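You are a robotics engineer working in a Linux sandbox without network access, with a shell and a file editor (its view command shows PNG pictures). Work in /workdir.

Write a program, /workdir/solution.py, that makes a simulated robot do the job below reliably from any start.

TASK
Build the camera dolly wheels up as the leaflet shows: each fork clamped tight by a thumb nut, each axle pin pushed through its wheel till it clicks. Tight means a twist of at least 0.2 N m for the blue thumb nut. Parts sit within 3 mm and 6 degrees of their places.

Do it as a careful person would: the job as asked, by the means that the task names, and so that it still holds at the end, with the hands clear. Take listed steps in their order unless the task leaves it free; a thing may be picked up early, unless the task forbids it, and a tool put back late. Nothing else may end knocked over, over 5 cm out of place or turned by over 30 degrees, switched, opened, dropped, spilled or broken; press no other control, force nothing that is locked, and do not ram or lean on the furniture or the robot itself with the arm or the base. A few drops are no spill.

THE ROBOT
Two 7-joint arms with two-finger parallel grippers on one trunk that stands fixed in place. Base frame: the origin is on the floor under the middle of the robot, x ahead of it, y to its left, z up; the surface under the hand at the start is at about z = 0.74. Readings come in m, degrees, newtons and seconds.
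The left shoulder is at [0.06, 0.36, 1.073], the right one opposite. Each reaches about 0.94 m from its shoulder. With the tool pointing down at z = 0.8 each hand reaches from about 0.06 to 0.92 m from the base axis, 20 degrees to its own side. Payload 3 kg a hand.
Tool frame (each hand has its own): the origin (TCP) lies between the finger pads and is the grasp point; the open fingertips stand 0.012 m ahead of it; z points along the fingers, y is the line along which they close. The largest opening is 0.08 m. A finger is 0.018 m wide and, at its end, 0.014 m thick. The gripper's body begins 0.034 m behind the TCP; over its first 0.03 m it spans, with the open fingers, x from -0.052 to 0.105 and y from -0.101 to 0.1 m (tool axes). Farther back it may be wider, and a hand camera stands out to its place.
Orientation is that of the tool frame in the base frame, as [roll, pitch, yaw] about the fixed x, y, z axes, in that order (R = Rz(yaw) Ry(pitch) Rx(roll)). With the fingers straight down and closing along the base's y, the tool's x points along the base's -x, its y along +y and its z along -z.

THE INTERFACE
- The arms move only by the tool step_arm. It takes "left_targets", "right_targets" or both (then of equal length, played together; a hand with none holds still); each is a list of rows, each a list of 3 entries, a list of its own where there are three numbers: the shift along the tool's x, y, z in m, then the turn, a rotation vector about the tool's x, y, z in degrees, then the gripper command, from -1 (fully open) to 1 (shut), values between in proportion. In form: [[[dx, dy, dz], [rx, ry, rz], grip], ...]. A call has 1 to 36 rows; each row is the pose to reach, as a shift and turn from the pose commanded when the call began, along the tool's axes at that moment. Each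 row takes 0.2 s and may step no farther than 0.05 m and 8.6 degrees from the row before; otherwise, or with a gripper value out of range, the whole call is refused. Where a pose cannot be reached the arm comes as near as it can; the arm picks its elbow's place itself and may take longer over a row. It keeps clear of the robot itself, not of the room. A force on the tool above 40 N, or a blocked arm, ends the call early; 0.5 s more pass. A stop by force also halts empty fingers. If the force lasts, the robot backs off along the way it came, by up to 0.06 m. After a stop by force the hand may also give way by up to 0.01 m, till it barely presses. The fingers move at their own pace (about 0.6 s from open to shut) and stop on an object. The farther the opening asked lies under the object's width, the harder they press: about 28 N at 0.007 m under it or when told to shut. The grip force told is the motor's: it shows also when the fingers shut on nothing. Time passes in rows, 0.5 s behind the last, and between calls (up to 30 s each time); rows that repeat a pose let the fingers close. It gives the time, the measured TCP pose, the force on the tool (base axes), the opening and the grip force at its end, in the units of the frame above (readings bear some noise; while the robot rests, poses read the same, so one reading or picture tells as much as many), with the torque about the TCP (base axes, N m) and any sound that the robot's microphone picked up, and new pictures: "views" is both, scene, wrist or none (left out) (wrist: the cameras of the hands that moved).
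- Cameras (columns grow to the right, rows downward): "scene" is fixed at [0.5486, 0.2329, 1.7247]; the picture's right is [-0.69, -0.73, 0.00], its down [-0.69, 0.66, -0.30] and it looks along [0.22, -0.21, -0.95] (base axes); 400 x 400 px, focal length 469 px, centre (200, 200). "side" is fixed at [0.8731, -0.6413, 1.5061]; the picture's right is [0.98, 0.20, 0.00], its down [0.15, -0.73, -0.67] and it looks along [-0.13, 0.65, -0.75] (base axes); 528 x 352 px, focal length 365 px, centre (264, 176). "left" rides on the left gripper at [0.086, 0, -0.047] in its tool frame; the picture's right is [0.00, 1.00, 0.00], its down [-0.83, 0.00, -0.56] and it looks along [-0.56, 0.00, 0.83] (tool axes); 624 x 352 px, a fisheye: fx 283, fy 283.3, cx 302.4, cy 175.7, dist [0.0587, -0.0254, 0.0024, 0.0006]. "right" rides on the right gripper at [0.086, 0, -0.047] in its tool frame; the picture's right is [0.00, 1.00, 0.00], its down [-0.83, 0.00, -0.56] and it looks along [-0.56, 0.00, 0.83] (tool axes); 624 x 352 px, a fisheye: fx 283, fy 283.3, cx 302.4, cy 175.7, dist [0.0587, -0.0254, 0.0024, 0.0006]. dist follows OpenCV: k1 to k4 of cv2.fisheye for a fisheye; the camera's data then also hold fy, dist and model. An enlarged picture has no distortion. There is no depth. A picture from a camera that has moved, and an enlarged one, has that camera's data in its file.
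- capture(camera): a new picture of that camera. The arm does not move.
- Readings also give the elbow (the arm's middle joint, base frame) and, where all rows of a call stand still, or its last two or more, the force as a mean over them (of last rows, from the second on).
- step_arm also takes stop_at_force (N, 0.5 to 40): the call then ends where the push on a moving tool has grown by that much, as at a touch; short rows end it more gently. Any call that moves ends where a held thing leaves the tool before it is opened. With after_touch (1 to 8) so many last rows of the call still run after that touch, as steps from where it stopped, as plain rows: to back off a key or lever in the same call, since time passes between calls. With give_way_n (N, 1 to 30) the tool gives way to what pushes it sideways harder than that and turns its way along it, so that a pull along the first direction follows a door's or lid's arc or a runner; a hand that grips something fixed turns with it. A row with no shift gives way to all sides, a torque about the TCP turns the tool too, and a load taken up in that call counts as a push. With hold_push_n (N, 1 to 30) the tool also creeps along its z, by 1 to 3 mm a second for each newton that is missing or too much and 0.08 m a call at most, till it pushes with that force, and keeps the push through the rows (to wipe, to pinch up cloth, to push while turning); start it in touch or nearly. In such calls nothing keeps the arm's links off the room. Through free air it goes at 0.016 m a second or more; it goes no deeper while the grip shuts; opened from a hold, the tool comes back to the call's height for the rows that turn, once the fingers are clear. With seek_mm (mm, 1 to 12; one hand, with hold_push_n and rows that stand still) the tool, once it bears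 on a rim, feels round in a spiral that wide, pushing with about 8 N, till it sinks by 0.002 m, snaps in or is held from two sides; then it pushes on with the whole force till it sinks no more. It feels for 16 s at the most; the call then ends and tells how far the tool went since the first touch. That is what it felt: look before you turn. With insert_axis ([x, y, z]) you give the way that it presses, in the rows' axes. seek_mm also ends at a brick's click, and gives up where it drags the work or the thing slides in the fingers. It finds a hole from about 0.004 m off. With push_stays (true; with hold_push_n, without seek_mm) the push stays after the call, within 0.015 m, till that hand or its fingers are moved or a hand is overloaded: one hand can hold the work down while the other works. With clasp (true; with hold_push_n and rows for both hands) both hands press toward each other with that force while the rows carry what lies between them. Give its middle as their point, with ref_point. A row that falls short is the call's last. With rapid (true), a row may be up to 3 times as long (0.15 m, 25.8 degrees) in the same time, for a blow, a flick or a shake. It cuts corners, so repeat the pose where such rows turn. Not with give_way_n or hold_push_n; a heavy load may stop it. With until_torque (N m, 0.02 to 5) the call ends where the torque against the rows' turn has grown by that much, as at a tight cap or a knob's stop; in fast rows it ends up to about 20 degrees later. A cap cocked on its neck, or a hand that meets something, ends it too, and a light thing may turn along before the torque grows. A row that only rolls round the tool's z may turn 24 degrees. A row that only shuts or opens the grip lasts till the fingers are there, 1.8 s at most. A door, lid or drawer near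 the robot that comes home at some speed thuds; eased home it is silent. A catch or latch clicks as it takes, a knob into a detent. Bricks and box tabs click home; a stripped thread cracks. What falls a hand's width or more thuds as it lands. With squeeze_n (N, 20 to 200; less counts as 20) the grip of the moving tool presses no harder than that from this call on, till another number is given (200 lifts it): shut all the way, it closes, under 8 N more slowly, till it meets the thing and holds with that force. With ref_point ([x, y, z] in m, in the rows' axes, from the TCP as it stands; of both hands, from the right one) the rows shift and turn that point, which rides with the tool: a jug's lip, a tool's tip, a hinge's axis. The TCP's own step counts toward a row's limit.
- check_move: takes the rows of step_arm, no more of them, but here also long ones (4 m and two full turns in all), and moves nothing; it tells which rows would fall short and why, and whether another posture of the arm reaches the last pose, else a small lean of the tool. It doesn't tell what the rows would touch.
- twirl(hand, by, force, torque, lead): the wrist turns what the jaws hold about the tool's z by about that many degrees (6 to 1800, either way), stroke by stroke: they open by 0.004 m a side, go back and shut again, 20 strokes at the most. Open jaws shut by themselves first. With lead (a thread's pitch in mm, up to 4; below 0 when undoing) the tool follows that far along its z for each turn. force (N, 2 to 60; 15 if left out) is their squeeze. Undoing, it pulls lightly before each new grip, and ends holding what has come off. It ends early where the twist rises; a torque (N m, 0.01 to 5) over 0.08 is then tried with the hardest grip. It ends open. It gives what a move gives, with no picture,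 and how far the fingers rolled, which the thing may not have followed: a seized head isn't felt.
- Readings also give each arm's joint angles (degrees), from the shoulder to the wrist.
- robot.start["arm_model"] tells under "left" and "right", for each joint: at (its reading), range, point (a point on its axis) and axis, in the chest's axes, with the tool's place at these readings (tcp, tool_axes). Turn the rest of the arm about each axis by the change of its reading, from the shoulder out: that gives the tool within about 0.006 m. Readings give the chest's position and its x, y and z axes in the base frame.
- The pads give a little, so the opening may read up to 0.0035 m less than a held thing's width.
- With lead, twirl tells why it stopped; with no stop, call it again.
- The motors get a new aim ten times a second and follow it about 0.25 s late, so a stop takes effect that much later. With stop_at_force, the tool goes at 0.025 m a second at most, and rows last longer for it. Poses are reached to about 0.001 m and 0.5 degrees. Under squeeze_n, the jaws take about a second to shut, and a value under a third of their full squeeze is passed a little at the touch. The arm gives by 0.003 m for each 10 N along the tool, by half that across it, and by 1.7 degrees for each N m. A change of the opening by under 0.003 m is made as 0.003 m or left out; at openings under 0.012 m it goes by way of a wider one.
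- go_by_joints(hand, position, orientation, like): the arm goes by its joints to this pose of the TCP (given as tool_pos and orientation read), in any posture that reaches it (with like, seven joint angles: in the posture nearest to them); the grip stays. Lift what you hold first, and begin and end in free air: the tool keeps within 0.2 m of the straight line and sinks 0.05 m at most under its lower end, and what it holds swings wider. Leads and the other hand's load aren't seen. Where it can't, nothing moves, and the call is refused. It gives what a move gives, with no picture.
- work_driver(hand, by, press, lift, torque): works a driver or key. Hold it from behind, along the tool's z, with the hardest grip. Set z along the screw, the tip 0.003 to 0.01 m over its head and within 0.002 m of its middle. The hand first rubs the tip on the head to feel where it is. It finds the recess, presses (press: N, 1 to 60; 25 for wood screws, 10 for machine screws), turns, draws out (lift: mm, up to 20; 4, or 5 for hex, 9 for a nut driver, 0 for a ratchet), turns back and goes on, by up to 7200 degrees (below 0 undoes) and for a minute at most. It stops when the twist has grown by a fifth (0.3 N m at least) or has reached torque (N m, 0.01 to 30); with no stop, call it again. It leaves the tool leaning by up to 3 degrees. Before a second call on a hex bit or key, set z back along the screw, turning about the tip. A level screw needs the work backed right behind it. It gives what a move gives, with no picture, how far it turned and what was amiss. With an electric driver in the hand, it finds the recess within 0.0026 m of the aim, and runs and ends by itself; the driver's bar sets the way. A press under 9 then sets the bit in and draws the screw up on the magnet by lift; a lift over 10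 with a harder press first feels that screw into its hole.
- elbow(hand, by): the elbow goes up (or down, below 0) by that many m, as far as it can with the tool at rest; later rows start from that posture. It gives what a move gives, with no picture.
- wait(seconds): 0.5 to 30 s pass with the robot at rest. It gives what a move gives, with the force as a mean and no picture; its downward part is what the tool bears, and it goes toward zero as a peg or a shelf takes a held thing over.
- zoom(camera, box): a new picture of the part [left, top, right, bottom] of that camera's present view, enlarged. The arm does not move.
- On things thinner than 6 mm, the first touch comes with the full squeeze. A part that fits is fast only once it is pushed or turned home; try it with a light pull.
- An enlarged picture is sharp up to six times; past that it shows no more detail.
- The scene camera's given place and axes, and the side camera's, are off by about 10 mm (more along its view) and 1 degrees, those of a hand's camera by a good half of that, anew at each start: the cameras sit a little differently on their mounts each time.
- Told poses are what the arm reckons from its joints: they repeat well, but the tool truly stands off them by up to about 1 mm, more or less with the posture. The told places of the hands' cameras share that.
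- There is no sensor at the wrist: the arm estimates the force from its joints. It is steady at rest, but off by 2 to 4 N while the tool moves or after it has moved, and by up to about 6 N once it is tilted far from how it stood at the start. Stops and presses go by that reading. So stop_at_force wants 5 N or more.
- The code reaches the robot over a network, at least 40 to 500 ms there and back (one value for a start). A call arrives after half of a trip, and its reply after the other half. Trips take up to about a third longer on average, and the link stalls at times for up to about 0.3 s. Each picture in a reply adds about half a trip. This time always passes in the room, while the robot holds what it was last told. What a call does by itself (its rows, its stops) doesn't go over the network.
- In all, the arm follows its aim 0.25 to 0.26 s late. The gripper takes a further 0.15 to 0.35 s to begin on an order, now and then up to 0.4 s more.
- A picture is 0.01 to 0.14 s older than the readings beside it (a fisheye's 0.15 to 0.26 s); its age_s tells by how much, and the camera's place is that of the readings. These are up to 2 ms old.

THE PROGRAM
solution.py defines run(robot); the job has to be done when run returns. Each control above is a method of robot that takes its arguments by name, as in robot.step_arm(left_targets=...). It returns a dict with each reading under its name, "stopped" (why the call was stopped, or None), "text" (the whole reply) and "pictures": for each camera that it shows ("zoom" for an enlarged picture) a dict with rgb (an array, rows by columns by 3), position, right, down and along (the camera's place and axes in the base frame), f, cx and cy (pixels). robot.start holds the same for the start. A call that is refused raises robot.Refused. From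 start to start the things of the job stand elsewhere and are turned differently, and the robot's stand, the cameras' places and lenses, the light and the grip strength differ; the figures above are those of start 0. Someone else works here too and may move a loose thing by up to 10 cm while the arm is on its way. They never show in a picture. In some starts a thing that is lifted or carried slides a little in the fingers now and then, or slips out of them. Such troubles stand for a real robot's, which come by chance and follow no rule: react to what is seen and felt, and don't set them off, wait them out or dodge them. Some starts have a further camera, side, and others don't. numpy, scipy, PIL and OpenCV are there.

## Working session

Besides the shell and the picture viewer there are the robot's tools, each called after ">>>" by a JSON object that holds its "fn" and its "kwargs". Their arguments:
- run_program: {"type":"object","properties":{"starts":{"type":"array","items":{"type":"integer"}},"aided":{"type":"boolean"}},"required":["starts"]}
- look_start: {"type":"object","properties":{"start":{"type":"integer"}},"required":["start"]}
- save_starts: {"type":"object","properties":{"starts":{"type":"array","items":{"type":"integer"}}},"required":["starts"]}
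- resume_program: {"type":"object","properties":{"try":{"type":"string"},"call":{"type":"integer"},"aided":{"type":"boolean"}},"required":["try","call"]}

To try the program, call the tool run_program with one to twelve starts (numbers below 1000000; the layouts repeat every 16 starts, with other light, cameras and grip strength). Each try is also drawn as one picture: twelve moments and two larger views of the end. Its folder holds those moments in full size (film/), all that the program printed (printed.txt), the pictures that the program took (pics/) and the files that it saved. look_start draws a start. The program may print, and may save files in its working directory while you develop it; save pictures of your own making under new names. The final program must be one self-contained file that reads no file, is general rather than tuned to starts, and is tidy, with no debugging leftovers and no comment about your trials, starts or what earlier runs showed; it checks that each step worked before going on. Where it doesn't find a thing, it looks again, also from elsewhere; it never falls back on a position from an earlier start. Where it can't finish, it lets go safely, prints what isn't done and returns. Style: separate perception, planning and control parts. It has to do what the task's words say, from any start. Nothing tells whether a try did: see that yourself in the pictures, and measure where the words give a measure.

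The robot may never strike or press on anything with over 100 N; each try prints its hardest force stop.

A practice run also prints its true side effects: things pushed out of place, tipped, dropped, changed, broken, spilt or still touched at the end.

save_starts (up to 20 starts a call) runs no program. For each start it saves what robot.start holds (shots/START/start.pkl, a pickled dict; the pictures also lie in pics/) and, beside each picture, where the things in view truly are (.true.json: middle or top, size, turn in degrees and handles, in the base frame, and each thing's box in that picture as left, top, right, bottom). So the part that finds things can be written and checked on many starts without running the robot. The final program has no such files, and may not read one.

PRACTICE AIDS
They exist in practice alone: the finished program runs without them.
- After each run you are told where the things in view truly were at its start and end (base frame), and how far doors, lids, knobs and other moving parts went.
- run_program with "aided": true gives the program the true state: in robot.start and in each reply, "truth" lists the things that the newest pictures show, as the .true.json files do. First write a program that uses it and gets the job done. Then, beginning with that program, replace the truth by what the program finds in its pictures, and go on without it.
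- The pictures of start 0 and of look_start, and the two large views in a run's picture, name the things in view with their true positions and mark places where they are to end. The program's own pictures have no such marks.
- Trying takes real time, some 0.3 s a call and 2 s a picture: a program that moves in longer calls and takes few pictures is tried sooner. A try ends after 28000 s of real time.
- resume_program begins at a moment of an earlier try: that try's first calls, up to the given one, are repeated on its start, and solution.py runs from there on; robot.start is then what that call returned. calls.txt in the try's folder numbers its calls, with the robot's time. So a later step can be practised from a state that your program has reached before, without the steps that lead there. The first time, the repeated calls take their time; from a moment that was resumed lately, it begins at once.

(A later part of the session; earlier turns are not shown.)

```bash
cd /workdir && cat dev/harness.py dev/wrapper.py dev/sub.py dev/replay.py dev/exp7.py build.sh lg.sh; ls
```

```text
"""Development wrapper: logs calls, fits and overlays of the program in dev/sol.py."""
import sys,time,pickle,os,re,traceback; sys.path.insert(0,'/workdir/dev'); sys.path.insert(0,'/workdir')
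import numpy as np, cv2
np.set_printoptions(precision=1,suppress=True,linewidth=200)
def shape_key(S,shape):
    for k,s in S.SHAPES.items():
        if s is shape: return k
    return 'marks' if len(shape.rods) else 'gripper'
def state_of(job):
    b=job.bench
    return dict(deck=b.deck,sites=[(s.parts,s.begun) for s in b.sites],loose=b.loose,racked=b.racked,vanished=b.vanished,failed_poses=b.failed_poses,
        mounts=[a.mount for a in job.arms],grips=[a.grip for a in job.arms],active=job.arms.index(job.lookout.active),spots=job.spots)
def restore(job,d):
    b=job.bench; b.deck,b.loose,b.racked,b.vanished,b.failed_poses=(d[k] for k in('deck','loose','racked','vanished','failed_poses'))
    for s,(p,g) in zip(b.sites,d['sites']): s.parts,s.begun=p,g
    for a,m,g in zip(job.arms,d['mounts'],d['grips']): a.mount,a.grip=m,g
    job.lookout.active=job.arms[d['active']]; job.spots=d['spots']
def install(S, robot, n0=0):
    from pv import draw
    log=open('log.txt','w'); st=dict(t=0,n=n0,pic=0,t0=time.time(),depth=0); recs=[]
    def L(*a): print('%6.1f #%d'%(st['t'],st['n']),*a,file=log,flush=True)
    S.L=L; S.st=st
    class R:
        start=robot.start; Refused=robot.Refused
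        def __getattr__(s,name):
            f=getattr(robot,name)
            def call(**kw):
                try: r=f(**kw)
                except robot.Refused as e: L('REFUSED',name,e); raise
                st['n']+=1; st['t']=r.get('time_s',st['t'])
                if 'truth' in r: st['truth']=r['truth']
                if name!='zoom':
                    h='left' if 'left_targets' in kw or kw.get('hand')=='left' else 'right'; rows=kw.get(h+'_targets',[])
                    extra=[l for l in r['text'].split('\n') if not l.startswith(('right_','left_','chest','time_s')) and 'joints allow' not in l and not l.startswith('stopped in row')]
                    stop=re.sub(r'stopped in row (\d+) \(\w+ hand\): the force on the tool changed.*',r'TOUCH\1',r['stopped'] or '')
                    opts=' '.join('%s=%s'%(k,v) for k,v in kw.items() if k not in('views','left_targets','right_targets','hand'))
                    o=r[h+'_orientation']; T=S.pose(rotation=S.Rotation.from_euler('xyz',o,degrees=True).as_matrix())
                    L('   ',('' if name=='step_arm' else name+' ')+h[0],len(rows),opts,np.array(r[h+'_tool_pos'])*1000,'hd%.0f/%.0f'%(S.wrapped(S.heading_of(T)),S.lean_of(T)),'F',np.array(r[h+'_force']),'Tz',r[h+'_wrist_torque'][2],'w%.1f/%.0f'%(r[h+'_width']*1000,r[h+'_grasp_force']),'j7',r[h+'_joint angles'][6],stop,' | '.join(extra))
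                return r
            return call
    os.makedirs('ov',exist_ok=True); os.makedirs('states',exist_ok=True)
    look=S.Arm.look
    def look2(s,*a,**k):
        v=look(s,*a,**k); st['pic']+=1; v.idx=st['pic']; v.shared=dict(n=0,im=None); v.width=s.width
        cv2.imwrite('ov/%03d.png'%v.idx,v.rgb[...,::-1]); return v
    S.Arm.look=look2
    def wrap(name):
        f=getattr(S,name)
        def g(view,what,*a,**k):
            t=time.time(); st['depth']+=1
            try: r=f(view,what,*a,**k)
            finally: st['depth']-=1
            if st['depth']: return r
            kind=what if isinstance(what,str) else shape_key(S,what); shape=S.SHAPES[what] if isinstance(what,str) else what
            if name.startswith('detect'):
                L(name,'p%d'%view.idx,kind,'%.1fs'%(time.time()-t),' '.join('%.2f%s/%d/t%d'%(s,S.middle(kind,x),S.yaw_of(x),S.tilt_of(kind,x)) for s,x in r)); new=[x for s,x in r if s>.4]
            elif name=='along_its_way':
                L(name,'p%d'%view.idx,kind,'%.2f'%r[0],r[1]); new=[S.nudged(a[0],r[1])]
            else:
                L(name,'p%d'%view.idx,kind,'%.2f'%r[0],S.difference(a[0],r[1]),'at',r[1][:3,3],'%.1f'%S.yaw_of(r[1]),'' if kind not in S.COLOUR_SPOTS else 'col%d'%S.shows_colour(view,kind,r[1])); new=[r[1]]
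            recs.append(dict(name=name,idx=view.idx,kind=kind,shape=None if kind in S.SHAPES else (shape.edges,shape.sides),args=a,kw=k,result=r,lens={k:v for k,v in view.lens.items() if k!='rgb'},tool=view.tool,camera=view.camera,width=view.width,
                blockers=[(shape_key(S,sh),fr) for sh,fr in view.blockers[1:]]))
            im=draw(view,[(shape,x) for x in new],base=view.shared['im'],first=view.shared['n']); view.shared['n']+=len(new); view.shared['im']=im
            cv2.imwrite('ov/%03d.jpg'%view.idx,im[...,::-1]); return r
        setattr(S,name,g)
    for n in('detect','detect_stray','relocate','held_pose','along_its_way'): wrap(n)
    sm=S.solve_mount
    def sm2(x):
        r=sm(x); L('mount',np.round(S.difference(S.NOMINAL_MOUNT,r[0]),2).tolist(),'%.2f'%r[2]); return r
    S.solve_mount=sm2
    def show(x):
        if isinstance(x,np.ndarray): return x[:3,3] if x.shape==(4,4) else x
        if isinstance(x,S.Pull): return '%s %s %s'%(x.arm.side,x.site.name,x.shift)
        if isinstance(x,float): return '%.1f'%x
        return getattr(x,'side',getattr(x,'name',x if isinstance(x,(str,int)) else ''))
    def trace(C,name):
        f=getattr(C,name)
        def g(s,*a,**k):
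            if name=='advance':
                pickle.dump(state_of(s),open('states/%d.pkl'%st['n'],'wb')); pickle.dump(recs,open('recs.pkl','wb'))
                L('==== advance',[len(x.parts) for x in s.bench.sites],'deck',s.bench.deck[:2,3],'%.1f'%S.yaw_of(s.bench.deck))
            else: L('==',name,*[show(x) for x in a])
            try: r=f(s,*a,**k)
            except S.Mishap as e:
                if not getattr(e,'told',0): L('!!',name,e); e.told=1
                raise
            if name in('pin_depth','run_nut_down','calibrate','search'): L('->',name,r)
            return r
        setattr(C,name,g)
    for C in(S.Job,S.Fitter,S.Lookout):
        for n in list(vars(C)):
            if not n.startswith('_') and n not in('use','trying','note_spots','note_deck','locate_site','locate_load_and_site','hover_over','set_down','finish','look_down','refind','inspect','take','grab'): trace(C,n)
    def done():
        L('END real %.0fs pics %d'%(time.time()-st['t0'],st['pic'])); pickle.dump(recs,open('recs.pkl','wb'))
    return R(),done
def go(robot,resume=None,patch=None):
    """resume: path of a state file named by its call number."""
    import sol as S
    r,done=install(S,robot,int(os.path.basename(resume)[:-4]) if resume else 0)
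    if resume:
        init=S.Job.__init__; lens=pickle.load(open('/workdir/shots/0/start.pkl','rb'))['pictures']
        def init2(s,robot): init(s,robot); restore(s,pickle.load(open(resume,'rb')))
        S.Job.__init__=init2; S.Lookout.survey=lambda s:None
        pics=robot.start.setdefault('pictures',{})
        for side in('left','right'):
            if side not in pics: pics[side]=lens[side]
    if patch: patch(S)
    try: S.run(r)
    except Exception: S.L(traceback.format_exc()); raise
    finally: done()
import sys; sys.path.insert(0,'/workdir/dev')
import harness
def run(robot): harness.go(robot)
def sub(f,a,b):
    f='/workdir/src/'+f if not f.startswith('/') else f
    s=open(f).read(); assert s.count(a)==1,(f,a,s.count(a)); open(f,'w').write(s.replace(a,b))
from pv import *
import glob
def load(run):
    d=glob.glob('/workdir/runs/%s*'%run)[0]
    return d,pickle.load(open(d+'/recs.pkl','rb'))
def view_of(d,r,blockers=True):
    pic=dict(r['lens']); pic['rgb']=np.ascontiguousarray(cv2.imread(d+'/ov/%03d.png'%r['idx'])[...,::-1])
    v=View(pic,r['tool'],inverse(r['tool'])@r['camera'],r['width'])
    if blockers: v.blockers+=[(SHAPES[k],f) for k,f in r['blockers']]
    return v
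def shape_of(r):
    if r.get('shape') is None: return SHAPES[r['kind']]
    s=SHAPES['deck'].around((0,0,0),1); s.edges,s.sides=r['shape']; return s
import sys,pickle; sys.path.insert(0,'/workdir/dev')
import numpy as np, harness, sol as S
from sol import *
def run(robot):
    robot.start.setdefault('pictures',{}); robot.start['pictures'].setdefault('left',pickle.load(open('/workdir/shots/0/start.pkl','rb'))['pictures']['left'])
    r,done=harness.install(S,robot,208); L=S.L
    arm=Arm(r,'left'); place=np.array([605.4,-14.4,774.]); st={}
    def truth(tag):
        rep=robot.capture(camera='left')
        T=rep['truth']; T=T['things'] if isinstance(T,dict) else T
        near=lambda t,d:np.linalg.norm(np.array(t['centre'][:2])*1000-place[:2])<d
        n=[t for t in T if 'nut' in t['name'] and near(t,30)]
        L('TRUTH',tag,n[0]['centre'],n[0]['yaw'],'deck',[t['yaw'] for t in T if 'deck' in t['name']],'hd %.1f'%heading_of(arm.tool))
    arm.preshape(33)
    def at(z,h):
        for _ in range(2): arm.move(tool_pose((*place[:2],753.1+z),h))
    def raw(rows,**o):
        arm._read(r.step_arm(left_targets=[[(np.array(s[:3])/1000).tolist(),[float(x) for x in s[3:6]],float(1-2*s[6]/80)] for s in rows],views='none',**o))
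    def stroke(tag,rows,z=21,h=50,shut=True,**o):
        try:
            at(z,h)
            if shut: arm.jaws(0); place[:2]=arm.tool[:2,3]
            raw(rows,**o)
        except (Mishap,robot.Refused) as e: L('MISHAP',tag,e)
        arm.jaws(33); truth(tag)
    roll=lambda a,w=0:[0,0,0,0,0,a,w]
    stroke('slow',[roll(3*k) for k in range(1,11)])
    for step in (50,40,33,28):
        try: at(21,50); raw([roll(step,33)],rapid=True); L('TRUTH ok step',step); break
        except robot.Refused as e: pass
    for _ in range(7): stroke('rapid',[roll(25.7*k) for k in range(1,12)],rapid=True,h=60)
    for _ in range(3): stroke('deep rapid',[roll(25.7*k) for k in range(1,12)],z=15,rapid=True,h=60)
    done()
#!/bin/bash
cd /workdir; cat src/[0-9]*.py > dev/sol.py; [ "$1" = "-f" ] && cp dev/sol.py solution.py; true
#!/bin/bash
# lg.sh RUN from to : compact log
sed -n "${2:-1},${3:-99999}p" /workdir/runs/$1*/log.txt | sed -E 's/stop_at_force=([0-9]+)\.?0?/sf\1/; s/the commanded pose is now the measured one//; s/ +/ /g; s/\[ /[/g' | cut -c1-${W:-190}
__pycache__
build.sh
dev
lay.py
lg.sh
m1.png
m2.png
mont.py
o1.txt
o2.txt
pics
runs
shots
solution.py
src
src_v1
start0
```

```bash
cd /workdir && ls runs | tail -20; for d in runs/017*; do echo $d; grep -E "along_its_way .* nut|run_nut_down" $d/log.txt | sed -E 's/ +/ /g' | cut -c1-110; done | head -120
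```

```text
015_start23
015_start24
015_start25
015_start26
015_start27
016_start16
017_start32
017_start35
017_start36
017_start45
018_start32
019_start32
020_start35
021_start35
022_start35
023_start35
024_start35
025_start32
026_start32
027_start35
runs/017_start32
 302.9 #140 along_its_way p38 nut 0.83 [-0.1 0. 5.7 -0.1 -0. 0. ]
 302.9 #140 == run_nut_down left near left 5.7
 398.2 #180 -> run_nut_down False
 399.7 #182 along_its_way p39 nut 0.79 [-0.1 -0. -0.7 -0.1 -0.1 -0. ]
 399.7 #182 == run_nut_down left near left -0.7
 430.8 #194 -> run_nut_down False
 432.2 #196 along_its_way p40 nut 0.85 [-0. -0. -0.6 -0.1 -0. -0. ]
 432.2 #196 == run_nut_down left near left -0.6
 472.1 #208 -> run_nut_down False
 473.5 #210 along_its_way p41 nut 0.84 [-0.2 -0. -0.7 -0. 0. 0. ]
 473.5 #210 == run_nut_down left near left -0.7
 509.6 #222 -> run_nut_down True
 512.2 #224 along_its_way p42 nut 0.84 [-0.2 0. -0.7 -0. -0.1 0. ]
 544.5 #241 along_its_way p45 nut 0.84 [-0.2 -0.1 6. -0. 0. -0. ]
 544.5 #241 == run_nut_down left far left 6.0
 644.7 #281 -> run_nut_down True
 647.3 #283 along_its_way p46 nut 0.82 [-0.1 0. -0.3 -0.1 -0.1 -0. ]
 688.9 #303 along_its_way p49 nut 0.78 [ 0.1 0.1 6.6 -0.2 -0.1 -0. ]
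 688.9 #303 == run_nut_down right near right 6.6
 793.4 #347 -> run_nut_down False
 795.2 #349 along_its_way p50 nut 0.80 [ 0.1 0.1 -0.1 -0.2 -0. -0. ]
 795.2 #349 == run_nut_down right near right -0.1
 829.8 #361 -> run_nut_down True
 831.6 #363 along_its_way p51 nut 0.79 [ 0.2 0.2 -0.4 -0.3 -0. -0. ]
 866.5 #381 along_its_way p54 nut 0.71 [ 0.4 0.1 6.4 -0.2 0.2 -0. ]
 866.5 #381 == run_nut_down right far right 6.4
 974.9 #425 -> run_nut_down True
 976.3 #427 along_its_way p55 nut 0.74 [ 0.4 0.1 -0.1 -0.2 0.3 -0. ]
runs/017_start35
 287.1 #123 along_its_way p32 nut 0.00 [-0.1 -0. 6.1 0. -0.1 -0. ]
 294.1 #126 along_its_way p33 nut 0.79 [ 0. -0.1 6.6 0.1 0. -0. ]
 294.1 #126 == run_nut_down left near left 6.6
 411.4 #169 -> run_nut_down True
 414.6 #171 along_its_way p34 nut 0.00 [-0.2 0. -0.9 0. -0.1 -0. ]
 421.7 #174 along_its_way p35 nut 0.78 [ 0. 0. 0.2 0.1 -0. -0. ]
 461.9 #193 along_its_way p38 nut 0.74 [ 0.1 0. 6.8 -0.1 0. -0. ]
 461.9 #193 == run_nut_down right near right 6.8
 586.4 #241 -> run_nut_down True
 589.2 #243 along_its_way p39 nut 0.81 [ 0. 0. -0.2 -0.1 0.1 -0. ]
 663.2 #272 along_its_way p45 nut 0.83 [ 0.5 0.2 6.5 -0.2 0.1 -0. ]
 663.2 #272 == run_nut_down right far right 6.5
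 782.9 #316 -> run_nut_down True
 785.3 #318 along_its_way p46 nut 0.83 [ 0.5 0.3 -0.4 -0.2 0.2 -0. ]
 850.2 #348 along_its_way p52 nut 0.00 [ 0.1 0.1 6.1 -0.1 0. 0. ]
 857.3 #351 along_its_way p53 nut 0.78 [ 0.2 -0.2 6. 0.3 0.1 -0. ]
 857.3 #351 == run_nut_down left far left 6.0
 961.5 #390 -> run_nut_down True
 964.9 #392 along_its_way p54 nut 0.79 [-0.2 0. -1. 0.1 -0.2 -0. ]
runs/017_start36
 366.5 #159 along_its_way p39 nut 0.00 [-0.2 -0.1 6.2 0. -0. -0. ]
 373.0 #162 along_its_way p40 nut 0.69 [0. 0. 7.1 0.1 0. 0. ]
 373.0 #162 == run_nut_down left near left 7.1
 487.1 #209 -> run_nut_down True
 489.8 #211 along_its_way p41 nut 0.00 [-0.2 -0.1 -0.5 0. -0.3 -0. ]
 496.1 #214 along_its_way p42 nut 0.71 [-0.1 0.1 0.7 0. -0.1 -0. ]
 527.1 #231 along_its_way p45 nut 0.00 [ 0. 0. 6.3 -0.1 -0. -0. ]
 533.4 #234 along_its_way p46 nut 0.70 [ 0. -0.1 6.3 0.2 -0.1 0. ]
 533.4 #234 == run_nut_down left far left 6.3
 639.1 #277 -> run_nut_down True
 641.9 #279 along_its_way p47 nut 0.60 [ 0.1 -0. -0.1 -0. 0. -0. ]
 681.8 #299 along_its_way p50 nut 0.72 [ 0.2 0.1 6.7 -0.1 0.1 -0. ]
 681.8 #299 == run_nut_down right near right 6.7
 797.0 #347 -> run_nut_down True
 799.0 #349 along_its_way p51 nut 0.72 [ 0.3 0.1 -0.1 -0.2 0.1 -0. ]
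 831.9 #367 along_its_way p54 nut 0.00 [ 0. 0. 0.1 -0. 0. 0. ]
 838.1 #370 along_its_way p55 nut 0.14 [-0.1 0. 9. -0. -0. 0. ]
 845.1 #373 along_its_way p56 nut 0.00 [-0.2 0. 1.8 -0. -0.1 0. ]
 852.6 #376 along_its_way p57 nut 0.00 [ 0.4 0. 8.5 -0. 0.1 0. ]
 969.3 #422 along_its_way p67 nut 0.64 [ 0.4 0.1 6.8 -0.2 0.2 -0. ]
 969.3 #422 == run_nut_down right far right 6.8
1085.6 #470 -> run_nut_down True
1088.2 #472 along_its_way p68 nut 0.72 [ 0.1 -0. -0. -0.1 -0. -0. ]
runs/017_start45
 266.5 #126 along_its_way p31 nut 0.75 [ 0. 0. 6.6 -0.1 -0.1 -0. ]
 266.5 #126 == run_nut_down right near right 6.6
 373.9 #170 -> run_nut_down True
 375.4 #172 along_its_way p32 nut 0.76 [ 0.3 0.1 -0.3 -0.2 0.1 -0. ]
 410.5 #190 along_its_way p35 nut 0.78 [ 0.3 0.1 6.6 -0.2 0.2 -0. ]
 410.5 #190 == run_nut_down right far right 6.6
 517.5 #234 -> run_nut_down True
 519.1 #236 along_its_way p36 nut 0.79 [ 0.4 0.1 -0.5 -0.3 0.3 -0. ]
 554.0 #254 along_its_way p39 nut 0.86 [ 0. 0.1 5.8 -0.1 -0.1 -0. ]
 554.0 #254 == run_nut_down left near left 5.8
 654.2 #294 -> run_nut_down True
 656.6 #296 along_its_way p40 nut 0.85 [-0.2 0. -0.6 -0.1 0. 0. ]
 687.8 #313 along_its_way p43 nut 0.85 [ 0. -0. 6.4 -0.2 -0. -0. ]
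 687.8 #313 == run_nut_down left far left 6.4
 795.6 #357 -> run_nut_down True
 798.2 #359 along_its_way p44 nut 0.87 [-0.1 -0. 0.2 -0.1 -0.1 -0. ]
```

```bash
cd /workdir && for d in runs/017*; do echo $d; grep -E "held_pose" $d/log.txt | sed -E 's/ +/ /g' | cut -c1-120; done | head -90; cat runs/017*/printed.txt
```

```text
runs/017_start32
 142.5 #53 held_pose p23 fork 0.78 [-0. 0.1 0. 0.6 -0. -0. ] at [758.3 -86.3 770.4] -111.7 
 169.8 #70 held_pose p26 fork 0.70 [ 0.3 0.1 -0.3 0.3 0.4 -0.1] at [731.9 32.6 770. ] 68.3 
 206.6 #89 held_pose p29 fork 0.81 [ 0. -0.2 -0.5 -0.2 0. -0. ] at [ 802.9 -104.1 770.5] -112.0 
 264.1 #116 held_pose p34 fork 0.76 [-0.2 0.3 -0.5 -0.8 -0.6 -0.2] at [757.5 10.8 768.7] 99.2 
 286.4 #131 held_pose p37 nut 0.84 [ 2.1 -0.4 -0.7 0.2 -1.3 -0. ] at [620.7 -10.3 777.1] 9.5 col1
 526.7 #232 held_pose p44 nut 0.82 [ 2.6 -0.4 -1.4 0.2 -1.5 -0. ] at [735. 5.8 776.1] 6.8 col1
 670.5 #294 held_pose p48 nut 0.83 [ 2.1 -0.2 -1. -0. -0.1 0. ] at [ 598.7 -108.5 776.6] -172.2 col1
 847.9 #372 held_pose p53 nut 0.78 [ 3.5 -0.2 -2.2 0.1 -1.4 -0. ] at [716.1 -89.8 775.1] -170.5 col1
 988.8 #435 held_pose p57 wheel 0.95 [ 0.2 -0.1 -1.4 -0. 0.1 -0.1] at [ 641.5 -159.3 820.2] 98.2 col1
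1010.9 #450 held_pose p60 wheel 0.86 [-0. -0.4 -1.7 0. 0.2 0.1] at [ 760.8 -140.2 820. ] 98.6 col1
1038.0 #466 held_pose p63 wheel 0.88 [-0.5 0.6 -1.3 -0. -0.1 0.1] at [612. 48.2 819.9] 98.3 col1
1060.8 #481 held_pose p66 wheel 0.79 [-0.2 -0.7 -0.9 -0. -0.2 -0. ] at [736.4 60.2 819.9] 95.6 col1
1083.6 #496 held_pose p69 pin 0.85 [-1.6 0.5 -1. -0. -0.1 -0.2] at [595.1 26.8 825.7] 96.7 col1
1129.8 #521 held_pose p74 pin 0.90 [-1.1 0.4 -1.5 0. 0.6 -0.4] at [714.7 40.6 826.1] 94.1 col1
1182.8 #548 held_pose p79 pin 0.78 [-2.4 0.1 -1.8 -0. 1.4 0.3] at [ 610.3 -128.8 827. ] -84.2 col1
1228.0 #573 held_pose p84 pin 0.88 [-1.9 0.1 -1.3 -0. 0.9 0.1] at [ 733.2 -118.4 827.4] -81.7 col1
runs/017_start35
 131.5 #42 held_pose p17 fork 0.80 [-0.3 0.1 -0.1 -0.7 -0.1 -0. ] at [750.4 21.6 770.4] 103.0 
 160.0 #58 held_pose p20 fork 0.75 [-0. 0.7 0. 0.5 -0. -0.4] at [773.7 -74.5 769.9] -77.2 
 215.2 #83 held_pose p25 fork 0.80 [ 0. 0.5 -0.2 0.2 -0.1 -0.4] at [771.9 -85. 769.7] -96.3 
 243.7 #99 held_pose p28 fork 0.83 [-0.3 0.2 0.5 -1. -0. 0.1] at [783.4 15. 770.8] 84.6 
 268.9 #114 held_pose p31 nut 0.78 [ 1.3 -0.2 -1.1 0.1 -0.2 0. ] at [642.4 28.3 776.3] -5.6 col1
 443.5 #184 held_pose p37 nut 0.83 [ 3.4 0.1 -2.3 -0. -0.7 -0. ] at [603.4 -67.7 774.2] 173.9 col1
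 644.0 #263 held_pose p44 nut 0.80 [ 2.5 0.1 -1.6 -0. -0.2 -0. ] at [722.4 -81.7 775.7] 174.2 col1
 832.6 #339 held_pose p51 nut 0.83 [-0.2 -0.2 1.1 0. 0.4 -0. ] at [759.4 14.9 778.7] -6.0 col1
 984.3 #401 held_pose p56 wheel 0.88 [ 0.1 -1.8 -5.7 0. -0. -0.1] at [ 639.7 -130.2 816.4] 85.3 col1
1010.6 #416 held_pose p59 wheel 0.90 [ 0.3 -0.3 -1.7 -0. -0.3 -0.2] at [ 752.3 -139.1 820.7] 83.7 col1
1062.2 #437 held_pose p64 wheel 0.94 [-0.2 -0.3 -1.1 -0. -0.1 0. ] at [654.7 82.6 822.6] 83.2 col1
1087.9 #452 held_pose p67 wheel 0.87 [-0.1 0.6 -0. 0. -0.3 -0.1] at [774.7 66.3 822.2] 83.3 col1
1149.2 #480 held_pose p72 wheel 0.86 [-0. -0.2 0.8 0. -0.2 0. ] at [ 757.1 -139.2 822. ] -94.6 col1
1175.8 #495 held_pose p75 pin 0.90 [-2.2 0. -1.6 -0. 0.4 -0.1] at [ 612.4 -101.5 825.5] -96.3 col1
1234.3 #522 held_pose p80 pin 0.90 [-0.6 0.2 -0.8 0. 0.5 -0.3] at [630.1 59.3 826.6] 83.2 col1
1291.0 #549 held_pose p85 pin 0.92 [-1.4 0.2 -0.7 0. 0.4 -0.4] at [ 728.2 -116.9 827.5] -97.7 col1
1347.9 #576 held_pose p90 pin 0.88 [-1.3 0.2 -2.3 -0. 0.9 -0.1] at [750. 47.7 825.8] 82.7 col1
runs/017_start36
 134.9 #48 held_pose p20 fork 0.77 [-0.1 -0.5 -0.4 0.5 0.1 0. ] at [ 779.3 -116.1 768.9] -93.6 
 161.9 #65 held_pose p23 fork 0.68 [-0. 0.7 0.2 0.7 0.2 -0.1] at [717.4 -15.4 769.8] 86.0 
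 222.0 #93 held_pose p28 fork 0.78 [-0.1 -1.5 0.4 0.6 0.1 0.3] at [ 801.8 -110.2 770.9] -113.4 
 324.3 #134 held_pose p35 fork 0.63 [ 0.1 0.6 -0.1 0.5 -0.1 0.2] at [706. 11.4 770.1] 84.6 
 350.1 #150 held_pose p38 nut 0.70 [ 1.3 0.1 0.7 -0.1 -0.8 0. ] at [632.7 19.1 777.9] -5.9 col1
 510.5 #222 held_pose p44 nut 0.72 [ 0.8 0. -1. -0.1 -0.5 -0. ] at [749.7 2.6 777. ] -7.6 col1
 664.9 #290 held_pose p49 nut 0.75 [ 2.7 0.2 -2.1 -0.1 -1.8 0. ] at [594.4 -78.9 775.4] 174.3 col1
 814.7 #358 held_pose p53 nut 0.76 [ 3. 0.2 -2.5 0. -1.7 0. ] at [710.8 -85.9 774.9] 175.1 col1
 952.3 #413 held_pose p66 nut 0.74 [ 2.2 0.2 0.6 -0.2 -0.6 -0. ] at [714.5 -91.9 777.6] 173.5 col1
1101.9 #480 held_pose p70 wheel 0.78 [-0.3 0.2 -0.6 0. 0.2 0.2] at [ 621.5 -137. 822.5] 83.9 col1
1124.4 #495 held_pose p73 wheel 0.88 [-0.1 1.2 -0.2 0. 0.2 0.2] at [ 739.8 -145. 822.2] 84.7 col1
1150.2 #511 held_pose p76 wheel 0.85 [ 0.1 -0. -1.5 0. -0.2 -0.1] at [644.8 71.7 820.4] 84.2 col1
1172.0 #526 held_pose p79 wheel 0.85 [-0.2 -2.3 -1.9 0. 0.2 0.1] at [770.3 52.7 820.6] 81.2 col1
1194.7 #541 held_pose p82 pin 0.74 [-2.8 -0. -1.2 0. 1. -0.2] at [622.9 50.4 826.5] 83.0 col1
1238.7 #566 held_pose p87 pin 0.74 [-1.4 0. -1.9 0. 1. -0.1] at [741.9 39.8 826.9] 80.6 col1
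1290.1 #593 held_pose p92 pin 0.87 [-1.7 -0.1 -1.6 -0. 0.3 0. ] at [ 606. -101.9 827.1] -97.1 col1
1333.8 #618 held_pose p97 pin 0.78 [-2.3 -0.3 -1.2 0. 0.4 0.3] at [ 721.5 -117. 826.6] -94.2 col1
runs/017_start45
 112.9 #40 held_pose p16 fork 0.80 [-0.1 0.3 -1.3 -0.5 -0.2 -0.4] at [736.2 36.9 768.5] 91.1 
 138.1 #56 held_pose p19 fork 0.79 [-0.1 -0.3 -0.4 0.9 -0.2 0. ] at [735.3 -63.7 769.4] -90.7 
 183.4 #82 held_pose p24 fork 0.82 [-0.2 -0.8 -0.4 -0.6 0.1 0.2] at [778.6 34. 769.9] 106.7 
 211.3 #99 held_pose p27 fork 0.74 [ 0.1 -0.6 0.2 -0.9 0.3 0.2] at [741.2 -81.2 770.3] -73.4 
 248.8 #117 held_pose p30 nut 0.71 [ 0.7 0.2 -0.8 -0.1 -0.1 -0. ] at [ 647.3 -112.1 775.3] -161.6 col1
 391.5 #181 held_pose p34 nut 0.78 [ 1.9 0.3 -2.3 -0.1 -0.7 -0. ] at [757.3 -72. 775.6] -161.6 col1
 536.7 #245 held_pose p38 nut 0.74 [ 1.9 -0.2 -2.1 0.1 -0.3 0. ] at [640.1 -8.5 774.4] 16.5 col1
 670.8 #304 held_pose p42 nut 0.81 [ 2. -0.2 -1.4 0. 0.3 0. ] at [756.9 25.9 776. ] 14.7 col1
 815.9 #368 held_pose p46 wheel 0.70 [ 0.1 1.3 -0.7 -0. -0.2 -0.1] at [632.3 54.1 818.8] 103.5 col1
 842.1 #384 held_pose p49 wheel 0.90 [ 0.2 1.3 -0.7 0. 0.1 0. ] at [ 681.9 -154.2 821. ] 103.7 col1
 863.1 #399 held_pose p52 wheel 0.71 [-0.3 0.5 -1.2 0. 0.1 0.1] at [ 800.4 -116.1 820.9] 106.6 col1
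 998.7 #460 held_pose p63 wheel 0.90 [-0. 1.3 0.5 0. 0.1 -0.1] at [754.1 79. 823. ] -77.1 col1
1021.4 #475 held_pose p66 pin 0.92 [-1.6 0.2 -1. -0. -0.2 -0. ] at [618. 25.3 826.7] 104.1 col1
1070.3 #502 held_pose p71 pin 0.89 [-1.3 -0.7 -0.9 -0. 1.3 0.5] at [ 653.4 -134.4 827.1] -76.1 col1
1116.2 #527 held_pose p76 pin 0.86 [-1.6 -0.5 -1.4 -0. 1.2 0.4] at [ 771. -100.5 827. ] -73.1 col1
1167.3 #554 held_pose p81 pin 0.93 [-1.3 0.3 -1. 0. 0.4 -0.4] at [729.1 53.3 827.5] 104.6 col1
Looking again: a nut slipped from the fingers.
Looking again: a nut slipped from the fingers.
Looking again: the wheel does not lie in its fork at the far right site.
Looking again: no nut is seen at the far right site.
Looking again: the fingers met something on the way to a nut.
Looking again: the left arm fell short of its aim.
Looking again: a wheel slipped from the fingers.
```

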